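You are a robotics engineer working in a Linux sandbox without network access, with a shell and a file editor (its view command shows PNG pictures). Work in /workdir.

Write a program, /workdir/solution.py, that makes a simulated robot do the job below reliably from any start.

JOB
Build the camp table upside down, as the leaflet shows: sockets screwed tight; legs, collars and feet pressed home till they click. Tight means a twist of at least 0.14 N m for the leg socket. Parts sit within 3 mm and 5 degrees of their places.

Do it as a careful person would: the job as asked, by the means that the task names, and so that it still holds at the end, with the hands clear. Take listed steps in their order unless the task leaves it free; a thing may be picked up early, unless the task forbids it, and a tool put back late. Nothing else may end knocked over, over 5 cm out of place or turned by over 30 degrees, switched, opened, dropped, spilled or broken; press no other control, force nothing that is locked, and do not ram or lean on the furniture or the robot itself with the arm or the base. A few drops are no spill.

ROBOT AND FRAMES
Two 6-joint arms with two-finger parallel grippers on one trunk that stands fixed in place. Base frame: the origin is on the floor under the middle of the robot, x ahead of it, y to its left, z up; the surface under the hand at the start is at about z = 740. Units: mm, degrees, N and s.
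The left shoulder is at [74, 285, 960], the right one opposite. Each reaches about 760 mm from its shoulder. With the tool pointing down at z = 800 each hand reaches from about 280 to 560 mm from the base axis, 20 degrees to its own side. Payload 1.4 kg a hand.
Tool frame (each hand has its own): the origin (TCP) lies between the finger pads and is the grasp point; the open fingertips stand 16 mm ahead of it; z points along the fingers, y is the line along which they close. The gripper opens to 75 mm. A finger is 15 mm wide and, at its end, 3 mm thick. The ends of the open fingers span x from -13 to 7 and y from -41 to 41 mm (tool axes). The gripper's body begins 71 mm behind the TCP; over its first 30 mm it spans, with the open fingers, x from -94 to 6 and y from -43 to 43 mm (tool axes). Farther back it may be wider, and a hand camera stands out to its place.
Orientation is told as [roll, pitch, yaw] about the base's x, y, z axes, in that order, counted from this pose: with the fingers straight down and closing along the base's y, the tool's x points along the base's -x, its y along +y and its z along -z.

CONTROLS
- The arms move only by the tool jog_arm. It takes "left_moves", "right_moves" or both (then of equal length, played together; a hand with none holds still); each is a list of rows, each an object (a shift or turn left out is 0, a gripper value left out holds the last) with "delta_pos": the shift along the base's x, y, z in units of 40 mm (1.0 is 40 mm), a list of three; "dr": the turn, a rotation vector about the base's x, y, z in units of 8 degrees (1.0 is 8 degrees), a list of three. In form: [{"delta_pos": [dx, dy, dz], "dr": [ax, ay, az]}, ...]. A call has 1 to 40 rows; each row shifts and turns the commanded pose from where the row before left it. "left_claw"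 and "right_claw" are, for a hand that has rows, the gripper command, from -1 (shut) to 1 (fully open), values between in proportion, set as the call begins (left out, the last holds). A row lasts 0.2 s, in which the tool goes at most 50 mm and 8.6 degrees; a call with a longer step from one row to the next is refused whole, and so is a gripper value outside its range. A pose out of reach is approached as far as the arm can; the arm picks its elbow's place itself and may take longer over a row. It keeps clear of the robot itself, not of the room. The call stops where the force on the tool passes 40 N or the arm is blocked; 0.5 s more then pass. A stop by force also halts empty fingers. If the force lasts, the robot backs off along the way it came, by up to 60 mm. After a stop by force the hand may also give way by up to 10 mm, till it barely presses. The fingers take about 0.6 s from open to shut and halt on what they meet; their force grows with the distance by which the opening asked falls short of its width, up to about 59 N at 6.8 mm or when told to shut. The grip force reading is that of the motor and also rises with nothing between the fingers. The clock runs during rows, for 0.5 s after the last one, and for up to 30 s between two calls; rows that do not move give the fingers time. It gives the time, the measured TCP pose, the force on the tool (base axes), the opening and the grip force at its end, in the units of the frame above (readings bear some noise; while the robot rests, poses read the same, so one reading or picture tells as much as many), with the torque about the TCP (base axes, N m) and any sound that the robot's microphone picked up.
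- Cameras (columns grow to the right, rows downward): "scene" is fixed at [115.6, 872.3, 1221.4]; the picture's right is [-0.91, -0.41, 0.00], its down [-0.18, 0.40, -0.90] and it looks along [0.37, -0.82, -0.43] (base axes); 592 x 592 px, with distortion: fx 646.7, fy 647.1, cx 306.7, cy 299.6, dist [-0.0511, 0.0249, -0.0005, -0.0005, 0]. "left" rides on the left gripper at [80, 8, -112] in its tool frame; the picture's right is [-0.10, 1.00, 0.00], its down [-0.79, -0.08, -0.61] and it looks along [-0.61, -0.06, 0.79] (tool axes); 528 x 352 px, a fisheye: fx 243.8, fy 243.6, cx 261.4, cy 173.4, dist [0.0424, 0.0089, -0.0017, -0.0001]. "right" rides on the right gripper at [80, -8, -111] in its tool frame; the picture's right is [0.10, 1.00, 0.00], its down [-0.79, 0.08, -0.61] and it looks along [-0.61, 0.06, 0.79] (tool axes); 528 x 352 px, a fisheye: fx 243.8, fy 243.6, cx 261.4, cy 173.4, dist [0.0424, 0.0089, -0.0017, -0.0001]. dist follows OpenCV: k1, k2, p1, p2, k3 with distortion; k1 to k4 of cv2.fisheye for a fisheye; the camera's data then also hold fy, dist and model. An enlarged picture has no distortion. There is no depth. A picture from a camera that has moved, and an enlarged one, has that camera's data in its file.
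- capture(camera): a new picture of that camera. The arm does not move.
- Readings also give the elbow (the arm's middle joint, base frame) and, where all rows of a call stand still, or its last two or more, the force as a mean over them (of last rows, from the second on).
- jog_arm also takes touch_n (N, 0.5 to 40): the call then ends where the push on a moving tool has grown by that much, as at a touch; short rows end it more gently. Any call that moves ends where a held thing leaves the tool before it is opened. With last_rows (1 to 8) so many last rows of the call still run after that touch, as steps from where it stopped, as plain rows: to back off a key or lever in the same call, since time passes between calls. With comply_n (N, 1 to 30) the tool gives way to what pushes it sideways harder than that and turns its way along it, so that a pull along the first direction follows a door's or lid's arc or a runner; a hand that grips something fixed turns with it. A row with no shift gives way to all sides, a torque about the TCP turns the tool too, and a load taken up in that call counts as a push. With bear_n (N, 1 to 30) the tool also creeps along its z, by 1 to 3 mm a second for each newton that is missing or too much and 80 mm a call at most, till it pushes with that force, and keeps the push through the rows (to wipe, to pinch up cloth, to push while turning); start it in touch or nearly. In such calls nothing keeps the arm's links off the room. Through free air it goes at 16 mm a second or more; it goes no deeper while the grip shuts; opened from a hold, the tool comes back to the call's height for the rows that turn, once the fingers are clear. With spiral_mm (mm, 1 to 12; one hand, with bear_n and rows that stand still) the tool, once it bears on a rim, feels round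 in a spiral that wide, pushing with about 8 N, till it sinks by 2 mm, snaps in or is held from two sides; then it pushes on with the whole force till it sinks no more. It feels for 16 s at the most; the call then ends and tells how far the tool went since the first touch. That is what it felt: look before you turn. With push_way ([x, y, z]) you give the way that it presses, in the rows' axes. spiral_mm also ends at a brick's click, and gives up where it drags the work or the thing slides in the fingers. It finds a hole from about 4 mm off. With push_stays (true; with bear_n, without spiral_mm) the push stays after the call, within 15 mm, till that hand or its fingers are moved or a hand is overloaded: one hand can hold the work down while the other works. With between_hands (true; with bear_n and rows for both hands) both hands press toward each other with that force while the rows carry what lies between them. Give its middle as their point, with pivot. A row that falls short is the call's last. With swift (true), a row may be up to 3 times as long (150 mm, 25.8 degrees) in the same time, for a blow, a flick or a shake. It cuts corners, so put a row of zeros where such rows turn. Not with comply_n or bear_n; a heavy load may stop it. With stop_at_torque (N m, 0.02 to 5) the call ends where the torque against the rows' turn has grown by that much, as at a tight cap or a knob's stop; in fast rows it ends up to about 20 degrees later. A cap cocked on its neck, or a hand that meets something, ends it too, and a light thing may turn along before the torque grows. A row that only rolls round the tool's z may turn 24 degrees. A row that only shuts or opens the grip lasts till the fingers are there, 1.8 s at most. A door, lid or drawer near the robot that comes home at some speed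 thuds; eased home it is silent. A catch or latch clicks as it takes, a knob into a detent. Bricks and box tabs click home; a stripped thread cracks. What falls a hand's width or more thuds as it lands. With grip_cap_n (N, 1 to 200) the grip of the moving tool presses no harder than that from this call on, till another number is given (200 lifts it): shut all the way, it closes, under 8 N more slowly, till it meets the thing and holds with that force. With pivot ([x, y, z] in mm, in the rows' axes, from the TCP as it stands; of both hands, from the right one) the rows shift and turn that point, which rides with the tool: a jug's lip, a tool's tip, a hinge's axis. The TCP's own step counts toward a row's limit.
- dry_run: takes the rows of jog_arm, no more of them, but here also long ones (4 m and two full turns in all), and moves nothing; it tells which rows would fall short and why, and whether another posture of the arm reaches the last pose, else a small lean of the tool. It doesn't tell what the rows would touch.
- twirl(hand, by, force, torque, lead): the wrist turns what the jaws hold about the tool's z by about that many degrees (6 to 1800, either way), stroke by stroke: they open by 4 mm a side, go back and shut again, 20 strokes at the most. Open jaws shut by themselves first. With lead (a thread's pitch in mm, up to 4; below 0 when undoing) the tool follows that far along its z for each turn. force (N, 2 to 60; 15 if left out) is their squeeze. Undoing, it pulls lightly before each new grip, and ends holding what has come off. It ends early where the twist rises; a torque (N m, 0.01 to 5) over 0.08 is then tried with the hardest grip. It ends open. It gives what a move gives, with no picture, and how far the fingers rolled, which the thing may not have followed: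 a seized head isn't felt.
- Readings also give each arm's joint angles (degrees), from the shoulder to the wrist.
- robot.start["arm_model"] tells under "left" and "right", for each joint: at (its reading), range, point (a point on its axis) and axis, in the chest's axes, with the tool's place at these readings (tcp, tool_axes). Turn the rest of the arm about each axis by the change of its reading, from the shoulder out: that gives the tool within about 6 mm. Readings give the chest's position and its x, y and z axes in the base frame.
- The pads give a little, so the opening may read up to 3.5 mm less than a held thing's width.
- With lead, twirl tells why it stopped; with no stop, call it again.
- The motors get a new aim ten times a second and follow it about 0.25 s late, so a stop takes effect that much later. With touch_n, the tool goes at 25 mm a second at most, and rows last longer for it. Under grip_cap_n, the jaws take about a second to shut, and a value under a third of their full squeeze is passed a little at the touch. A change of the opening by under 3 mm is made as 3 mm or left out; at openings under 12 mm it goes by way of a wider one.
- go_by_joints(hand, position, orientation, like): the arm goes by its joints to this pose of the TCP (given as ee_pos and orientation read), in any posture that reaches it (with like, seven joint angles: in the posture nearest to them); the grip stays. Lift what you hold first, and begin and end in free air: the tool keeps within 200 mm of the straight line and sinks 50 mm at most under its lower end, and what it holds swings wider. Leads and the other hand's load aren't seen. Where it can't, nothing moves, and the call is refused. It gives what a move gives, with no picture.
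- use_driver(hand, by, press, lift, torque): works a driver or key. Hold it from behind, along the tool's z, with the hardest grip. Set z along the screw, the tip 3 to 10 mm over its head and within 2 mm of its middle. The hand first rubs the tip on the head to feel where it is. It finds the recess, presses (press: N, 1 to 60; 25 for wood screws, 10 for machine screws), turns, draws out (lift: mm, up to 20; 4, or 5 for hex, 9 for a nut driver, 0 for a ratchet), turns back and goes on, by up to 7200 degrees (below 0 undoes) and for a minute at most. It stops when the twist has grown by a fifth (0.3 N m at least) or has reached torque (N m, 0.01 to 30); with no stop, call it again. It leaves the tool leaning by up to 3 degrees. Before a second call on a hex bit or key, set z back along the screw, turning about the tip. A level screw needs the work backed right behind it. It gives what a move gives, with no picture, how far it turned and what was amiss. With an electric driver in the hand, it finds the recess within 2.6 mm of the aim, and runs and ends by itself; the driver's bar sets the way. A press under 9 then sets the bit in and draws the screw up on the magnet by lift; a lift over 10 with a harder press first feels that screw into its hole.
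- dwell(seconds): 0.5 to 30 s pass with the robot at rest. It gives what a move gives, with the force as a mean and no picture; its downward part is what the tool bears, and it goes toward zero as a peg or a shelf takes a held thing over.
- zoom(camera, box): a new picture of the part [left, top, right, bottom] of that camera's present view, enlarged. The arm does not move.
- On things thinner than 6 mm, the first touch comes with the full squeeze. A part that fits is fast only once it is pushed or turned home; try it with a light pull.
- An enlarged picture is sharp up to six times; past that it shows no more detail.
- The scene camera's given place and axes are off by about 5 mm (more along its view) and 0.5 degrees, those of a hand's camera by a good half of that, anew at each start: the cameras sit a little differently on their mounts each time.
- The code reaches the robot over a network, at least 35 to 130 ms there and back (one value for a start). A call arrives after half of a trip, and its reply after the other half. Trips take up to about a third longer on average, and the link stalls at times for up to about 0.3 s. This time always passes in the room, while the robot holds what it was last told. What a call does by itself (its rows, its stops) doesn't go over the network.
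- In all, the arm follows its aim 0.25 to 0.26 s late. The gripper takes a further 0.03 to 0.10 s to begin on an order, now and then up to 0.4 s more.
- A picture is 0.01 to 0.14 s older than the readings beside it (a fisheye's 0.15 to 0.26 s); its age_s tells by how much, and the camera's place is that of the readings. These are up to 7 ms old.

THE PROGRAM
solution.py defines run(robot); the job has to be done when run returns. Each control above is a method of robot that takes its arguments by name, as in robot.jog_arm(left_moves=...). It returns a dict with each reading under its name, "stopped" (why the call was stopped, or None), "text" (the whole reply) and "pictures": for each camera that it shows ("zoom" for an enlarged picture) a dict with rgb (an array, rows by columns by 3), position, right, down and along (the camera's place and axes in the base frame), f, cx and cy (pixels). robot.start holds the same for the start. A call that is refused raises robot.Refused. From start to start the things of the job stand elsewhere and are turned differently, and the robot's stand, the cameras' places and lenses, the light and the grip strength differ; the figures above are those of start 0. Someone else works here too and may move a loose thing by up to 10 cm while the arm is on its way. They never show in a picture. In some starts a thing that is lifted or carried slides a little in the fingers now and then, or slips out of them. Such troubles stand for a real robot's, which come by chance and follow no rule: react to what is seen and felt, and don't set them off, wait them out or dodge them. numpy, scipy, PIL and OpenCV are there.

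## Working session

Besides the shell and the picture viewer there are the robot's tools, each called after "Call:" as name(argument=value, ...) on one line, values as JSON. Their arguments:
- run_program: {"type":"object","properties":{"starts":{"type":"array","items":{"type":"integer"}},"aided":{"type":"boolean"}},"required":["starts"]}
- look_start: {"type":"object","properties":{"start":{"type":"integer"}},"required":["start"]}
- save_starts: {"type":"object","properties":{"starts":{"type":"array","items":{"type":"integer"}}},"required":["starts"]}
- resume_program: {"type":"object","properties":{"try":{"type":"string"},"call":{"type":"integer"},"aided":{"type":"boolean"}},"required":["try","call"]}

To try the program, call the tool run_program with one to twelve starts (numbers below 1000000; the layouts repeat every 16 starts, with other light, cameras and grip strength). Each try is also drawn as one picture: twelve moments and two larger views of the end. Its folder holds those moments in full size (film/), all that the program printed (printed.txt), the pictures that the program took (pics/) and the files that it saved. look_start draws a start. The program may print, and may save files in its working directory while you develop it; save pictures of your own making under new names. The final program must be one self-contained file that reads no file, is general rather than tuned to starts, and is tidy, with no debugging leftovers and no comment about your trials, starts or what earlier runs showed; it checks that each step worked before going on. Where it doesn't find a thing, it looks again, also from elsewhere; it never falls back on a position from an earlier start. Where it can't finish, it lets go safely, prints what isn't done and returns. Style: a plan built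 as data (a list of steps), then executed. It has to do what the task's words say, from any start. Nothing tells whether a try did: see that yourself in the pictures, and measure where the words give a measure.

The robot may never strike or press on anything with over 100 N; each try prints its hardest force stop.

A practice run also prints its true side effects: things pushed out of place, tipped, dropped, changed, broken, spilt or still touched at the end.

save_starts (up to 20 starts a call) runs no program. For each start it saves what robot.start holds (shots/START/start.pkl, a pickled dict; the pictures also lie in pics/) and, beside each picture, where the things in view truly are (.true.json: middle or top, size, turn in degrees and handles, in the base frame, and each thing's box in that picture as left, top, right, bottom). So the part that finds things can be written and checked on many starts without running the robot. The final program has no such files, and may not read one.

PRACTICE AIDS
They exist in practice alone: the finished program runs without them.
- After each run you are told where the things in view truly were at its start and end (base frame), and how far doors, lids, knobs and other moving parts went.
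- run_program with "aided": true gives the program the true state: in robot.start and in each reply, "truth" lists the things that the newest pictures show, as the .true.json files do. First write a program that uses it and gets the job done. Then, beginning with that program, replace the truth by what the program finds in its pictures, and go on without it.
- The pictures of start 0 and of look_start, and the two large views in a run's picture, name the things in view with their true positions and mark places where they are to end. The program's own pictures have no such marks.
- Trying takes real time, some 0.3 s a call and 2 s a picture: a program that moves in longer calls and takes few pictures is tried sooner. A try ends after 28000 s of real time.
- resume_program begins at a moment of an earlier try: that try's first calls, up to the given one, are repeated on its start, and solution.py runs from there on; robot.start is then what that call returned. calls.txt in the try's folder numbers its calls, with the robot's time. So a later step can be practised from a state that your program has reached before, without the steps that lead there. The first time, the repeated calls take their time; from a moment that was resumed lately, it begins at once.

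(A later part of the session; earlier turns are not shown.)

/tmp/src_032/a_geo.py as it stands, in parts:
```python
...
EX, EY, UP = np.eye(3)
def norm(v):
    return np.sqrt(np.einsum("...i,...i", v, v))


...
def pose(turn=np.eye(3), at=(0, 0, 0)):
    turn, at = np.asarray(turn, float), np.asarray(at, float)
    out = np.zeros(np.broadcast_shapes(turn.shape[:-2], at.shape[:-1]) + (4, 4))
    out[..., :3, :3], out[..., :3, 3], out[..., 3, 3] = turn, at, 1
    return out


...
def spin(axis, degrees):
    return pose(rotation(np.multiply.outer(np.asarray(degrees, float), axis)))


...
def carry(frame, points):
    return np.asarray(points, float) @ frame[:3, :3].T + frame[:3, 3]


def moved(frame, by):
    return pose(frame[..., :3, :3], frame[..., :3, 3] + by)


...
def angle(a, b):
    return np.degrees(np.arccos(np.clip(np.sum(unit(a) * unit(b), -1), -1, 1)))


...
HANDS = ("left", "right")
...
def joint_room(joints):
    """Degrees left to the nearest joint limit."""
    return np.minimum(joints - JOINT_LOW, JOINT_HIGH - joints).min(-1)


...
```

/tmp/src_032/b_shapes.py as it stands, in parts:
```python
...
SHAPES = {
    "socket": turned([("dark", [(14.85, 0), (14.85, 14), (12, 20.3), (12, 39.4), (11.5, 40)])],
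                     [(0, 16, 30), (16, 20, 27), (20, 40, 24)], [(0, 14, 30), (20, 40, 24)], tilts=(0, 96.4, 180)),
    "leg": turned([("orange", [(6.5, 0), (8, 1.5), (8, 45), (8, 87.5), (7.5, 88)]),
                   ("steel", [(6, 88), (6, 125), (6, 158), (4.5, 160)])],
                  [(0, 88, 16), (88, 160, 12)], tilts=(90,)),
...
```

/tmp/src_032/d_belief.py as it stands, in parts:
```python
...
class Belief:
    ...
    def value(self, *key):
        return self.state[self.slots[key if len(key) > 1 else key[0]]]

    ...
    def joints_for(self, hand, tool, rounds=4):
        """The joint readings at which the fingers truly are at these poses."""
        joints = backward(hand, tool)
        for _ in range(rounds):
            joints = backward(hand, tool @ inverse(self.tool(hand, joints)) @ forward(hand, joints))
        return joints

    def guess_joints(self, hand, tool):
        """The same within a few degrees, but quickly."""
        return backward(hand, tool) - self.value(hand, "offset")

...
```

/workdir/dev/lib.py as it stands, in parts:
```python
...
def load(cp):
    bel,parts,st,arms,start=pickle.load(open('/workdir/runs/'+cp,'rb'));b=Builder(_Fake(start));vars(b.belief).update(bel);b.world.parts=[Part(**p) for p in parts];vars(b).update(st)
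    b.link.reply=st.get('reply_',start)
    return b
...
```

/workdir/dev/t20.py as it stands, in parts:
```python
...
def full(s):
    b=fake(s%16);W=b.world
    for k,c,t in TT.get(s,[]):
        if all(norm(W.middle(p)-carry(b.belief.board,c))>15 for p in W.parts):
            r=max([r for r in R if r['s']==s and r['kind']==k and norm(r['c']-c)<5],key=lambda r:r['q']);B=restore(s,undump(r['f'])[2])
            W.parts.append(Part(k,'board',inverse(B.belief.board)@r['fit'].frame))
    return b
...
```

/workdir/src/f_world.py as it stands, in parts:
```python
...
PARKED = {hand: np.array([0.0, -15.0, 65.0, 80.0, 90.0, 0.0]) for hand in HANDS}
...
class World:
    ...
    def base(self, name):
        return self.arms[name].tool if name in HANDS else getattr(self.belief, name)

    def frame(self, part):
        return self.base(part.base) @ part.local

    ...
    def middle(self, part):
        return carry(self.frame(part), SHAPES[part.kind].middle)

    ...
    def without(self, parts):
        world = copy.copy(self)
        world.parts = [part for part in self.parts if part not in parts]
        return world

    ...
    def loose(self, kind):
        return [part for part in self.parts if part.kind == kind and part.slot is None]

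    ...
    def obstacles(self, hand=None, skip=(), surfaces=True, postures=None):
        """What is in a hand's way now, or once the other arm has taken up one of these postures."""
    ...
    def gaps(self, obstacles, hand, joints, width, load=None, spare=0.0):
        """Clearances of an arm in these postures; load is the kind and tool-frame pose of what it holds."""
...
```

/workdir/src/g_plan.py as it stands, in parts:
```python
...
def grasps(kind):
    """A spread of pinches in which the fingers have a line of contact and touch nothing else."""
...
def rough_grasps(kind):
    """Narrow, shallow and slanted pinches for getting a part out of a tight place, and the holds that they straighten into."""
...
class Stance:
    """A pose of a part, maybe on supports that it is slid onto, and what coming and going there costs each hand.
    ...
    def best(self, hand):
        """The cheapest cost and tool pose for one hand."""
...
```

```bash
cd /workdir && W=210 dev/o 032_start76 55 555 | grep -v -e "fit stud" -e " sd " -e "tighten" -e identify -e "fit socket" -e "lower" -e "seek" | head -100
```

```text
[61 114] fetch_early [socket/1 socket/0 socket/2 socket/3 leg/1 leg/0]
[61 114] make_room [<collar board None> <collar board None>]
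[61 114] shift_aside <collar board None> M(right ga10- w22 [ 1.6 0. 19.6] S[ 409. -279.6 751.1]t0)
[61 114] grasp <collar board None> M(right ga10- w22 [ 1.6 0. 19.6] S[ 409. -279.6 751.1]t0)
[64 127] remeasure right <collar board None>
[65 127] refit collar [ 477.5 -240. 761.8] tilt 31.2 q0.71 v1.0 moved [ 6.3 -0.9 0.7 -2.4 -2.5 0.7]
[69 134] place right <collar right None> S[ 409. -279.6 751.1]t0
[72 137] fit collar [ 412.8 -279.2 806. ] tilt 2.8 q0.47 n64 moved [ 0. 3.1 0. -0.3 0.1 0.2]
[72 137] fit collar [ 410.3 -279.3 777.8] tilt 27.1 q0.88 n62 moved [-1.1 27.4 0.6 -1. -0. -8.8]
[77 145] make_room [<collar board None>]
[77 145] shift_aside <collar board None> M(right ga0+ w22 [-0. 0. 18.8] S[ 473.8 -279.4 751.9]t0)
[77 145] grasp <collar board None> M(right ga0+ w22 [-0. 0. 18.8] S[ 473.8 -279.4 751.9]t0)
[80 156] remeasure right <collar board None>
[81 156] refit collar [ 393.9 -197.4 757.5] tilt 1.2 q0.86 v1.0 moved [ 0.1 -0.2 -0.6 0.5 0.1 0. ]
[85 163] place right <collar right None> S[ 473.8 -279.4 751.9]t0
[88 165] fit collar [ 473.9 -278.4 801.9] tilt 2.9 q0.95 n63 moved [ 0. -2.7 -0. 1. 0.2 -2.1]
[93 173] CHECKPOINT cp00 pics 53 cpu 79
[93 173] perform socket/1
[93 173] screw socket/1
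[93 173] deliver socket/1
[93 173] route socket [ 516.4 -321.9 765.7] [M(right ga50- w24 [ 7.3 0. 34.7] S[ 433.7 -396.1 751.5]t0) M(right ga50+ w24 [-7.3 0. 37.5] S[623.7 82.4 757.5]t0)] 1s
[93 173] shift_aside <socket board None> M(right ga50- w24 [ 7.3 0. 34.7] S[ 433.7 -396.1 751.5]t0)
[93 173] grasp <socket board None> M(right ga50- w24 [ 7.3 0. 34.7] S[ 433.7 -396.1 751.5]t0)
[96 184] remeasure right <socket board None>
[97 184] confirm right <socket board None>
[98 184] remeasure right <socket board None>
[101 190] remeasure right <socket board None>
[104 196] remeasure right <socket board None>
[105 196] SETBACK a socket isn't where it should be
[105 196] FAILED _perform2 socket/1 a socket isn't where it should be
[105 196] recover
[108 204] survey {'socket': 4, 'leg': 4, 'long brace': 2, 'short brace': 2, 'collar': 4, 'foot': 4}
[111 207] CHECKPOINT cp01 pics 64 cpu 91
[111 207] perform socket/0
[111 207] screw socket/0
[111 207] deliver socket/0
[111 207] route socket [ 604.1 -312.6 765.9] [M(right ga50- w24 [ 7.3 0. 34.7] S[ 421. -395. 751.7]t0) M(right ga40+ w24 [-6.1 0. 37.8] S[ 623.1 -177.9 757.7]t0)] 1s
[111 207] shift_aside <socket board None> M(right ga50- w24 [ 7.3 0. 34.7] S[ 421. -395. 751.7]t0)
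[111 207] grasp <socket board None> M(right ga50- w24 [ 7.3 0. 34.7] S[ 421. -395. 751.7]t0)
[114 215] remeasure right <socket board None>
[121 224] place right <socket right None> S[ 421. -395. 751.7]t0
[129 239] route socket [ 420.7 -395.6 771.7] [M(right ga40+ w24 [-6.1 0. 37.8] S[ 622.3 -177.4 757.7]t0)] 0s
[129 239] grasp <socket board None> M(right ga40+ w24 [-6.1 0. 37.8] S[ 622.3 -177.4 757.7]t0)
[132 246] remeasure right <socket board None>
[137 253] place right <socket right None> S[ 622.3 -177.4 757.7]t0
[142 259] gauge right <socket right None> [<stud top 0>]
[154 274] bring_in_reach right <socket right 0>
[157 278] confirm left <socket top 0>
[158 278] remeasure left <socket top 0>
[251 467] CHECKPOINT cp02 pics 92 cpu 103
[251 467] perform socket/2
[251 467] screw socket/2
[251 467] deliver socket/2
[251 467] route socket [ 723.7 -333.5 754.8] [] 0s
[251 467] route socket [ 508.9 -508.3 754.8] [M(right ga90+ w30 [-9.5 0. 5.6] S[ 433.9 -323.1 768. ]t96) M(right ga60+ w24 [-8.2 0. 35.2] S[ 444.6 -165.1 757.7]t0)] 1s
[251 467] shift_aside <socket board None> M(right ga90+ w30 [-9.5 0. 5.6] S[ 433.9 -323.1 768. ]t96)
[251 467] grasp <socket board None> M(right ga90+ w30 [-9.5 0. 5.6] S[ 433.9 -323.1 768. ]t96)
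[255 479] remeasure right <socket board None>
[260 486] place right <socket right None> S[ 433.9 -323.1 768. ]t96
[268 496] route socket [ 434.2 -343.6 765.9] [M(right ga60+ w24 [-8.2 0. 35.2] S[ 444.9 -164. 757.8]t0)] 0s
[268 496] grasp <socket board None> M(right ga60+ w24 [-8.2 0. 35.2] S[ 444.9 -164. 757.8]t0)
[271 501] remeasure right <socket board None>
[276 508] place right <socket right None> S[ 444.9 -164. 757.8]t0
[280 517] gauge right <socket right None> [<stud top 2>]
[289 529] bring_in_reach right <socket right 2>
[292 533] confirm left <socket top 2>
[293 533] remeasure left <socket top 2>
[364 692] CHECKPOINT cp03 pics 118 cpu 118
[364 692] perform socket/3
[364 692] screw socket/3
[364 692] deliver socket/3
[364 692] route socket [ 724.1 -334.3 755.1] [] 1s
[364 692] route socket [ 589.9 -490.9 755.1] [M(right ga50- w24 [ 7.3 0. 38.5] S[488.1 101.9 758. ]t0)] 0s
[364 692] grasp <socket board None> M(right ga50- w24 [ 7.3 0. 38.5] S[488.1 101.9 758. ]t0)
[368 701] remeasure right <socket board None>
[373 708] place right <socket right None> S[488.1 101.9 758. ]t0
[377 720] gauge right <socket right None> [<stud top 3>]
[396 743] bring_in_reach right <socket right 3>
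[399 748] confirm left <socket top 3>
[400 748] remeasure left <socket top 3>
[404 761] remeasure left <socket top 3>
[473 915] CHECKPOINT cp04 pics 143 cpu 134
[473 915] perform socket/1
[473 915] screw socket/1
[473 915] deliver socket/1
[473 915] route socket [ 724.6 -334.3 756. ] [] 0s
[473 915] make_room [<socket board None>]
[473 915] confirm right <socket board None>
[474 915] remeasure right <socket board None>
[475 915] SETBACK no socket can be reached
[475 915] FAILED _perform2 socket/1 no socket can be reached
[475 915] recover
[478 928] CHECKPOINT cp05 pics 146 cpu 140
[478 928] perform socket/1
[478 928] screw socket/1
[478 928] deliver socket/1
[478 928] route socket [ 725.2 -334.4 755.9] [] 0s
[478 928] make_room [<socket board None>]
[478 928] confirm right <socket board None>
[481 934] remeasure right <socket board None>
```

```bash
cd /workdir && cat > /tmp/c1.py <<'E'
exec(open('/workdir/dev/base.py').read())
for cp in ('032_start68/cp03.pkl','032_start76/cp04.pkl','032_start68/cp00.pkl','032_start76/cp00.pkl'):
    b=load(cp);W=b.world
    p=max(W.loose('socket'),key=lambda p:W.middle(p)[0]);F=W.frame(p)
    print(cp,W.middle(p),'axis',F[:3,2],'board',W.belief.value('board'))
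    print([(q.kind,W.middle(q).round()) for q in sorted(W.parts,key=lambda q:norm(W.middle(q)-W.middle(p)))[1:8]])
    for name,skip in (('legs',[q for q in W.parts if q.kind=='leg']),('all',[q for q in W.parts if q is not p and q.kind!='stud'])):
      for ch,nm in ((grasps('socket'),'normal'),(rough_grasps('socket')[0],'rough')):
        s=Stance(W.without(skip),p,F,choices=ch);c,T=s.best('right')
        print('  ',name,nm,c,angle(T[:3,2],-UP).round(),W.belief.joints_for('right',T).round())
    for h in HANDS: print('  offsets',W.belief.value(h,'offset'),W.belief.value(h,'mount'))
E
OMP_NUM_THREADS=1 python /tmp/c1.py
```

```text
032_start68/cp03.pkl [ 751.43 -267.43  753.18] axis [ 0.98  0.17 -0.11] board [ -1.8  551.26  88.09 750.09]
[('cup', array([ 656., -241.,  761.])), ('cup', array([ 654., -298.,  761.])), ('leg', array([ 656., -241.,  830.])), ('cup', array([ 658., -184.,  761.])), ('leg', array([ 654., -298.,  830.])), ('leg', array([ 658., -184.,  830.])), ('cup', array([ 660., -127.,  761.]))]
   legs normal inf 124.0 [  2. 125.  14. -82.  82.   6.]
   legs rough inf 124.0 [ -5. 124.  14. -88.  59.  28.]
   all normal inf 124.0 [  2. 125.  14. -82.  82.   6.]
   all rough inf 124.0 [ -5. 124.  14. -88.  59.  28.]
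  offsets [ 0.12 -0.05  0.09 -5.77 -3.53 -1.47] [-0.31 -0.32 -0.01 -2.   -0.87  2.77]
  offsets [-1.55 -0.09  0.05 -0.65  0.32 -0.62] [-0.19 -0.64 -0.14  0.69  2.59 -1.86]
032_start76/cp04.pkl [ 724.56 -334.33  755.96] axis [-0.32  0.94 -0.11] board [  0.11 538.27 -45.21 752.87]
[('cup', array([ 654., -314.,  764.])), ('cup', array([ 654., -371.,  764.])), ('cup', array([ 654., -257.,  764.])), ('leg', array([ 654., -314.,  833.])), ('leg', array([ 654., -371.,  833.])), ('cup', array([ 654., -428.,  764.])), ('leg', array([ 654., -257.,  833.]))]
   legs normal inf 124.0 [-16. 113.  14. 195.  46. 138.]
   legs rough inf 124.0 [-12. 111.  14. 187.  59. 157.]
   all normal inf 124.0 [-16. 113.  14. 195.  46. 138.]
   all rough inf 124.0 [-12. 111.  14. 187.  59. 157.]
  offsets [-0.08  1.2  -0.18 -0.31  0.56 -1.67] [-0.26 -1.4   0.01 -0.97  0.51 -0.96]
  offsets [ 0.4  -0.53  0.17 -0.96  0.64  2.56] [ 0.1  -0.58  0.04  0.67 -0.5  -0.91]
032_start68/cp00.pkl [ 752.92 -266.41  754.14] axis [ 0.98  0.17 -0.11] board [ -1.73 552.33  88.87 751.05]
[('cup', array([ 657., -240.,  762.])), ('cup', array([ 656., -297.,  762.])), ('leg', array([ 657., -240.,  831.])), ('cup', array([ 659., -183.,  762.])), ('leg', array([ 656., -297.,  831.])), ('socket', array([ 702., -392.,  754.])), ('leg', array([ 659., -183.,  831.]))]
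   legs normal inf 124.0 [  2. 125.  14. -82.  82.   6.]
   legs rough inf 124.0 [ -5. 124.  14. -88.  59.  28.]
   all normal inf 124.0 [  2. 125.  14. -82.  82.   6.]
   all rough inf 124.0 [ -5. 124.  14. -88.  59.  28.]
  offsets [-0.05 -0.13 -0.75 -4.1  -3.39 -1.63] [-0.23  0.43  0.   -2.3  -1.32 -2.25]
  offsets [-1.51  1.18 -0.4  -1.21  0.31 -0.61] [-0.19 -0.73 -0.14  0.91  2.98  2.2 ]
032_start76/cp00.pkl [ 723.65 -335.66  754.62] axis [-0.31  0.94 -0.11] board [ -0.2  538.95 -45.52 751.52]
[('cup', array([ 653., -315.,  763.])), ('cup', array([ 653., -372.,  763.])), ('cup', array([ 653., -258.,  763.])), ('leg', array([ 653., -315.,  832.])), ('leg', array([ 653., -372.,  832.])), ('cup', array([ 653., -429.,  763.])), ('leg', array([ 653., -258.,  832.]))]
   legs normal inf 124.0 [-16. 113.  14. 195.  46. 138.]
   legs rough inf 124.0 [-12. 111.  14. 187.  59. 157.]
   all normal inf 124.0 [-16. 113.  14. 195.  46. 138.]
   all rough inf 124.0 [-12. 111.  14. 187.  59. 157.]
  offsets [-0.31  0.17  0.22 -0.13  0.55 -2.26] [ 0.17 -0.4   0.03 -0.18 -2.1   1.3 ]
  offsets [ 0.07 -0.65  0.19 -1.28  0.68  2.63] [ 0.09 -0.48  0.01 -0.17  2.12 -1.83]
```

View /workdir/runs/032_start68/film.png

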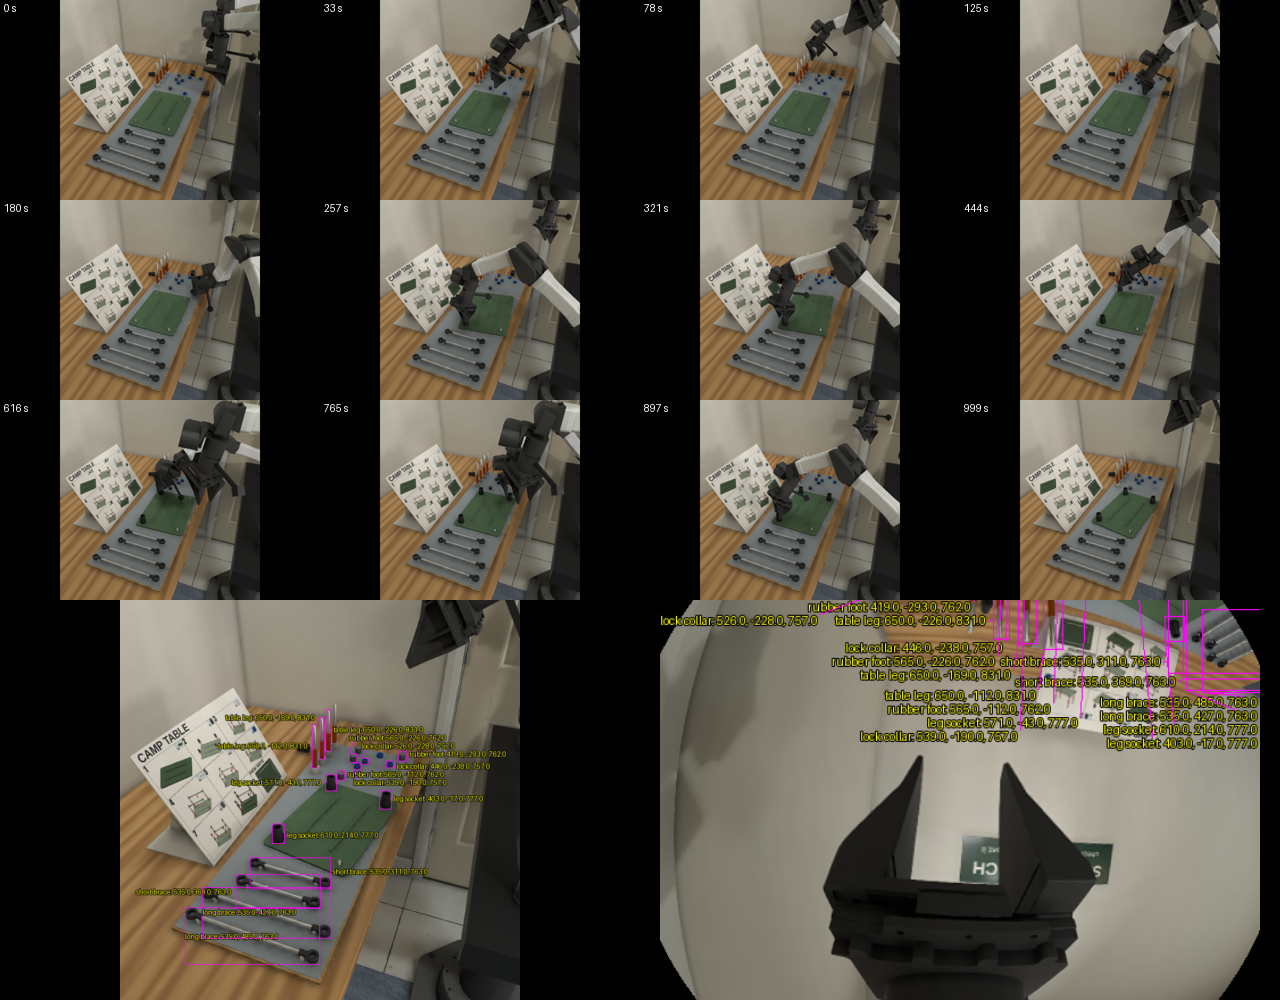

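```bash
cd /workdir && cat > /tmp/c2.py <<'E'
exec(open('/workdir/dev/base.py').read())
rng=np.random.default_rng(0)
for cp in sys.argv[1:]:
    b=load(cp);W=b.world
    p=max(W.loose('socket'),key=lambda p:W.middle(p)[0]);F=W.frame(p);M=W.middle(p)
    print(cp,M,'axis',F[:3,2])
    W2=W.without([q for q in W.parts if q.kind in('leg','foot','collar') or q.kind=='socket' and q is not p])
    ob=W2.obstacles('right',postures=PARKED);ob0=W2.obstacles('right',[p],postures=PARKED)
    V=carry(F,SHAPES['socket'].vertices)
    N=200000
    hd=rng.uniform(-50,50,N);tl=rng.uniform(30,80,N);ro=rng.uniform(-120,120,N)
    R=spin(UP,hd)@spin(EY,180-tl)@spin(UP,ro)
    s=rng.uniform(3,37,N);c=F[:3,3]+s[:,None]*F[:3,2]
    depth=rng.uniform(2,13,N);ax=rng.uniform(-5,8,N)
    T=moved(R,c)@pose(at=np.c_[-ax,0*ax,-depth])
    q=W.belief.guess_joints('right',T);ok=joint_room(q)>-2;T,hd,tl,ro,s,depth,ax=(x[ok] for x in(T,hd,tl,ro,s,depth,ax))
    cam=(T@np.array([[97,0,-98,1],[112,0,-118,1]]).T)[:,2].min(-1);ok=cam>741;T,hd,tl,ro,s,depth,ax=(x[ok] for x in(T,hd,tl,ro,s,depth,ax))
    q=W.belief.joints_for('right',T,3);ok=joint_room(q)>1;T,hd,tl,ro,s,depth,ax,q=(x[ok] for x in(T,hd,tl,ro,s,depth,ax,q))
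    slant=90-angle(T[:,:3,1],F[:3,2]);print(len(T))
    ok=np.abs(slant)<35;ok|=np.abs(slant)>65
    T,hd,tl,ro,s,depth,ax,q,slant=(x[ok][:8000] for x in(T,hd,tl,ro,s,depth,ax,q,slant))
    best=np.full(len(T),-99.);bw=np.zeros(len(T))
    for w in (30,36,42,48,54):
        g=W2.gaps(ob,'right',q,w);bw=np.where(g>best,w,bw);best=np.maximum(best,g)
    for k in np.argsort(-best)[:22]: print(f'  gap {best[k]:.1f} w{bw[k]:.0f} hd{hd[k]:.0f} tl{tl[k]:.0f} ro{ro[k]:.0f} s{s[k]:.0f} depth{depth[k]:.0f} ax{ax[k]:.0f} slant{slant[k]:.0f}',q[k].round())
E
OMP_NUM_THREADS=1 python /tmp/c2.py 032_start68/cp03.pkl > /tmp/o1 & OMP_NUM_THREADS=1 python /tmp/c2.py 032_start76/cp04.pkl > /tmp/o2; wait; cat /tmp/o1 /tmp/o2
```

```text
032_start68/cp03.pkl [ 751.43 -267.43  753.18] axis [ 0.98  0.17 -0.11]
57146
  gap 10.7 w54 hd3 tl47 ro-3 s6 depth12 ax5 slant6 [ 4. 79. 36. 18. 90. -2.]
  gap 8.6 w54 hd24 tl48 ro-8 s4 depth11 ax5 slant-19 [  1.  82.  29.  25.  72. -24.]
  gap 8.5 w54 hd1 tl48 ro5 s6 depth12 ax3 slant12 [ 4. 78. 39. 16. 91.  7.]
  gap 7.8 w54 hd-14 tl48 ro6 s10 depth12 ax4 slant27 [  6.  84.  25.  25. 103.  20.]
  gap 7.6 w54 hd34 tl54 ro-13 s9 depth12 ax8 slant-30 [ -1.  80.  36.  17.  61. -36.]
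  gap 7.1 w48 hd5 tl46 ro-5 s10 depth12 ax2 slant2 [ 4. 83. 27. 24. 88. -5.]
  gap 6.6 w54 hd-10 tl48 ro16 s8 depth11 ax7 slant28 [ 5. 80. 34. 19. 99. 26.]
  gap 6.5 w48 hd5 tl50 ro-11 s6 depth11 ax7 slant-1 [  5.  77.  42.  12.  88. -11.]
  gap 5.8 w48 hd17 tl50 ro-18 s7 depth10 ax7 slant-16 [  3.  77.  42.  13.  78. -27.]
  gap 5.2 w48 hd-5 tl48 ro7 s5 depth10 ax1 slant19 [ 5. 78. 39. 16. 95. 13.]
  gap 5.1 w54 hd-16 tl49 ro8 s3 depth9 ax4 slant30 [  6.  79.  38.  17. 105.  23.]
  gap 5.0 w42 hd2 tl45 ro-15 s4 depth12 ax2 slant-1 [  5.  83.  28.  26.  91. -13.]
  gap 5.0 w42 hd5 tl47 ro-8 s13 depth12 ax0 slant0 [ 4. 82. 31. 20. 88. -8.]
  gap 4.7 w42 hd-2 tl48 ro-21 s8 depth11 ax5 slant0 [  7.  80.  36.  17.  95. -15.]
  gap 4.6 w42 hd4 tl49 ro-21 s15 depth13 ax5 slant-6 [  6.  79.  37.  14.  89. -21.]
  gap 4.5 w42 hd6 tl49 ro-19 s19 depth10 ax7 slant-7 [  5.  85.  26.  20.  88. -20.]
  gap 4.3 w48 hd28 tl51 ro-12 s4 depth7 ax5 slant-24 [  0.  80.  37.  16.  67. -31.]
  gap 4.1 w42 hd4 tl47 ro-3 s11 depth10 ax-2 slant4 [ 4. 82. 32. 20. 88. -3.]
  gap 4.1 w42 hd-10 tl46 ro-13 s6 depth11 ax1 slant12 [  7.  85.  23.  27. 101.  -1.]
  gap 3.9 w42 hd6 tl48 ro20 s6 depth7 ax8 slant16 [ 2. 82. 32. 19. 86. 17.]
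  gap 3.9 w48 hd35 tl52 ro-4 s4 depth11 ax-2 slant-27 [ -2.  83.  32.  21.  60. -29.]
  gap 3.8 w42 hd-10 tl49 ro-19 s4 depth12 ax2 slant9 [  8.  78.  40.  15. 102.  -7.]
032_start76/cp04.pkl [ 724.56 -334.33  755.96] axis [-0.32  0.94 -0.11]
87466
  gap 4.8 w54 hd18 tl46 ro-10 s21 depth13 ax4 slant84 [ -6.  77.  38.  22.  73. -30.]
  gap 4.8 w54 hd-31 tl48 ro11 s16 depth11 ax4 slant32 [  0.  77.  40.  20. 113.  30.]
  gap 4.8 w54 hd11 tl46 ro1 s22 depth9 ax8 slant79 [ -5.  78.  37.  21.  78. -13.]
  gap 4.6 w54 hd-22 tl46 ro21 s18 depth12 ax8 slant31 [ -2.  75.  43.  18. 104.  32.]
  gap 4.3 w48 hd-31 tl44 ro22 s11 depth13 ax5 slant22 [ -2.  83.  25.  33. 109.  41.]
  gap 3.5 w54 hd16 tl46 ro-8 s17 depth12 ax3 slant87 [ -6.  77.  41.  19.  74. -27.]
  gap 3.4 w54 hd-8 tl51 ro-18 s20 depth13 ax7 slant73 [ -1.  71.  55.   4.  95. -16.]
  gap 3.3 w54 hd3 tl43 ro-10 s18 depth10 ax3 slant81 [ -4.  79.  34.  24.  85. -17.]
  gap 3.3 w48 hd-18 tl41 ro31 s15 depth12 ax8 slant24 [-4. 83. 26. 33. 99. 39.]
  gap 3.1 w54 hd-4 tl47 ro1 s19 depth9 ax8 slant65 [-3. 76. 42. 16. 90. -1.]
  gap 3.0 w54 hd23 tl46 ro-7 s20 depth8 ax3 slant81 [ -7.  82.  31.  26.  69. -31.]
  gap 2.7 w54 hd7 tl44 ro-9 s21 depth6 ax5 slant85 [ -4.  81.  31.  25.  82. -20.]
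  gap 2.6 w42 hd-8 tl43 ro35 s4 depth13 ax6 slant29 [-7. 79. 35. 23. 91. 34.]
  gap 2.6 w42 hd-31 tl46 ro24 s3 depth13 ax1 slant20 [ -2.  79.  35.  24. 110.  43.]
  gap 2.5 w54 hd1 tl48 ro-0 s22 depth2 ax7 slant71 [-4. 76. 44. 12. 86. -6.]
  gap 2.4 w48 hd-29 tl44 ro20 s13 depth8 ax7 slant25 [ -2.  84.  24.  32. 108.  38.]
  gap 2.4 w36 hd-36 tl42 ro35 s10 depth13 ax3 slant5 [ -2.  82.  27.  34. 112.  60.]
  gap 2.4 w54 hd8 tl45 ro-19 s16 depth13 ax8 slant82 [ -4.  76.  40.  20.  82. -30.]
  gap 2.3 w36 hd-39 tl45 ro31 s8 depth13 ax1 slant6 [ -1.  83.  27.  33. 116.  58.]
  gap 2.3 w48 hd7 tl43 ro-12 s21 depth6 ax7 slant87 [ -4.  84.  25.  30.  82. -23.]
  gap 2.2 w42 hd-21 tl43 ro33 s11 depth10 ax7 slant20 [ -4.  79.  35.  25. 101.  43.]
  gap 2.2 w54 hd10 tl49 ro3 s23 depth13 ax4 slant76 [ -6.  72.  51.   9.  78. -10.]
```

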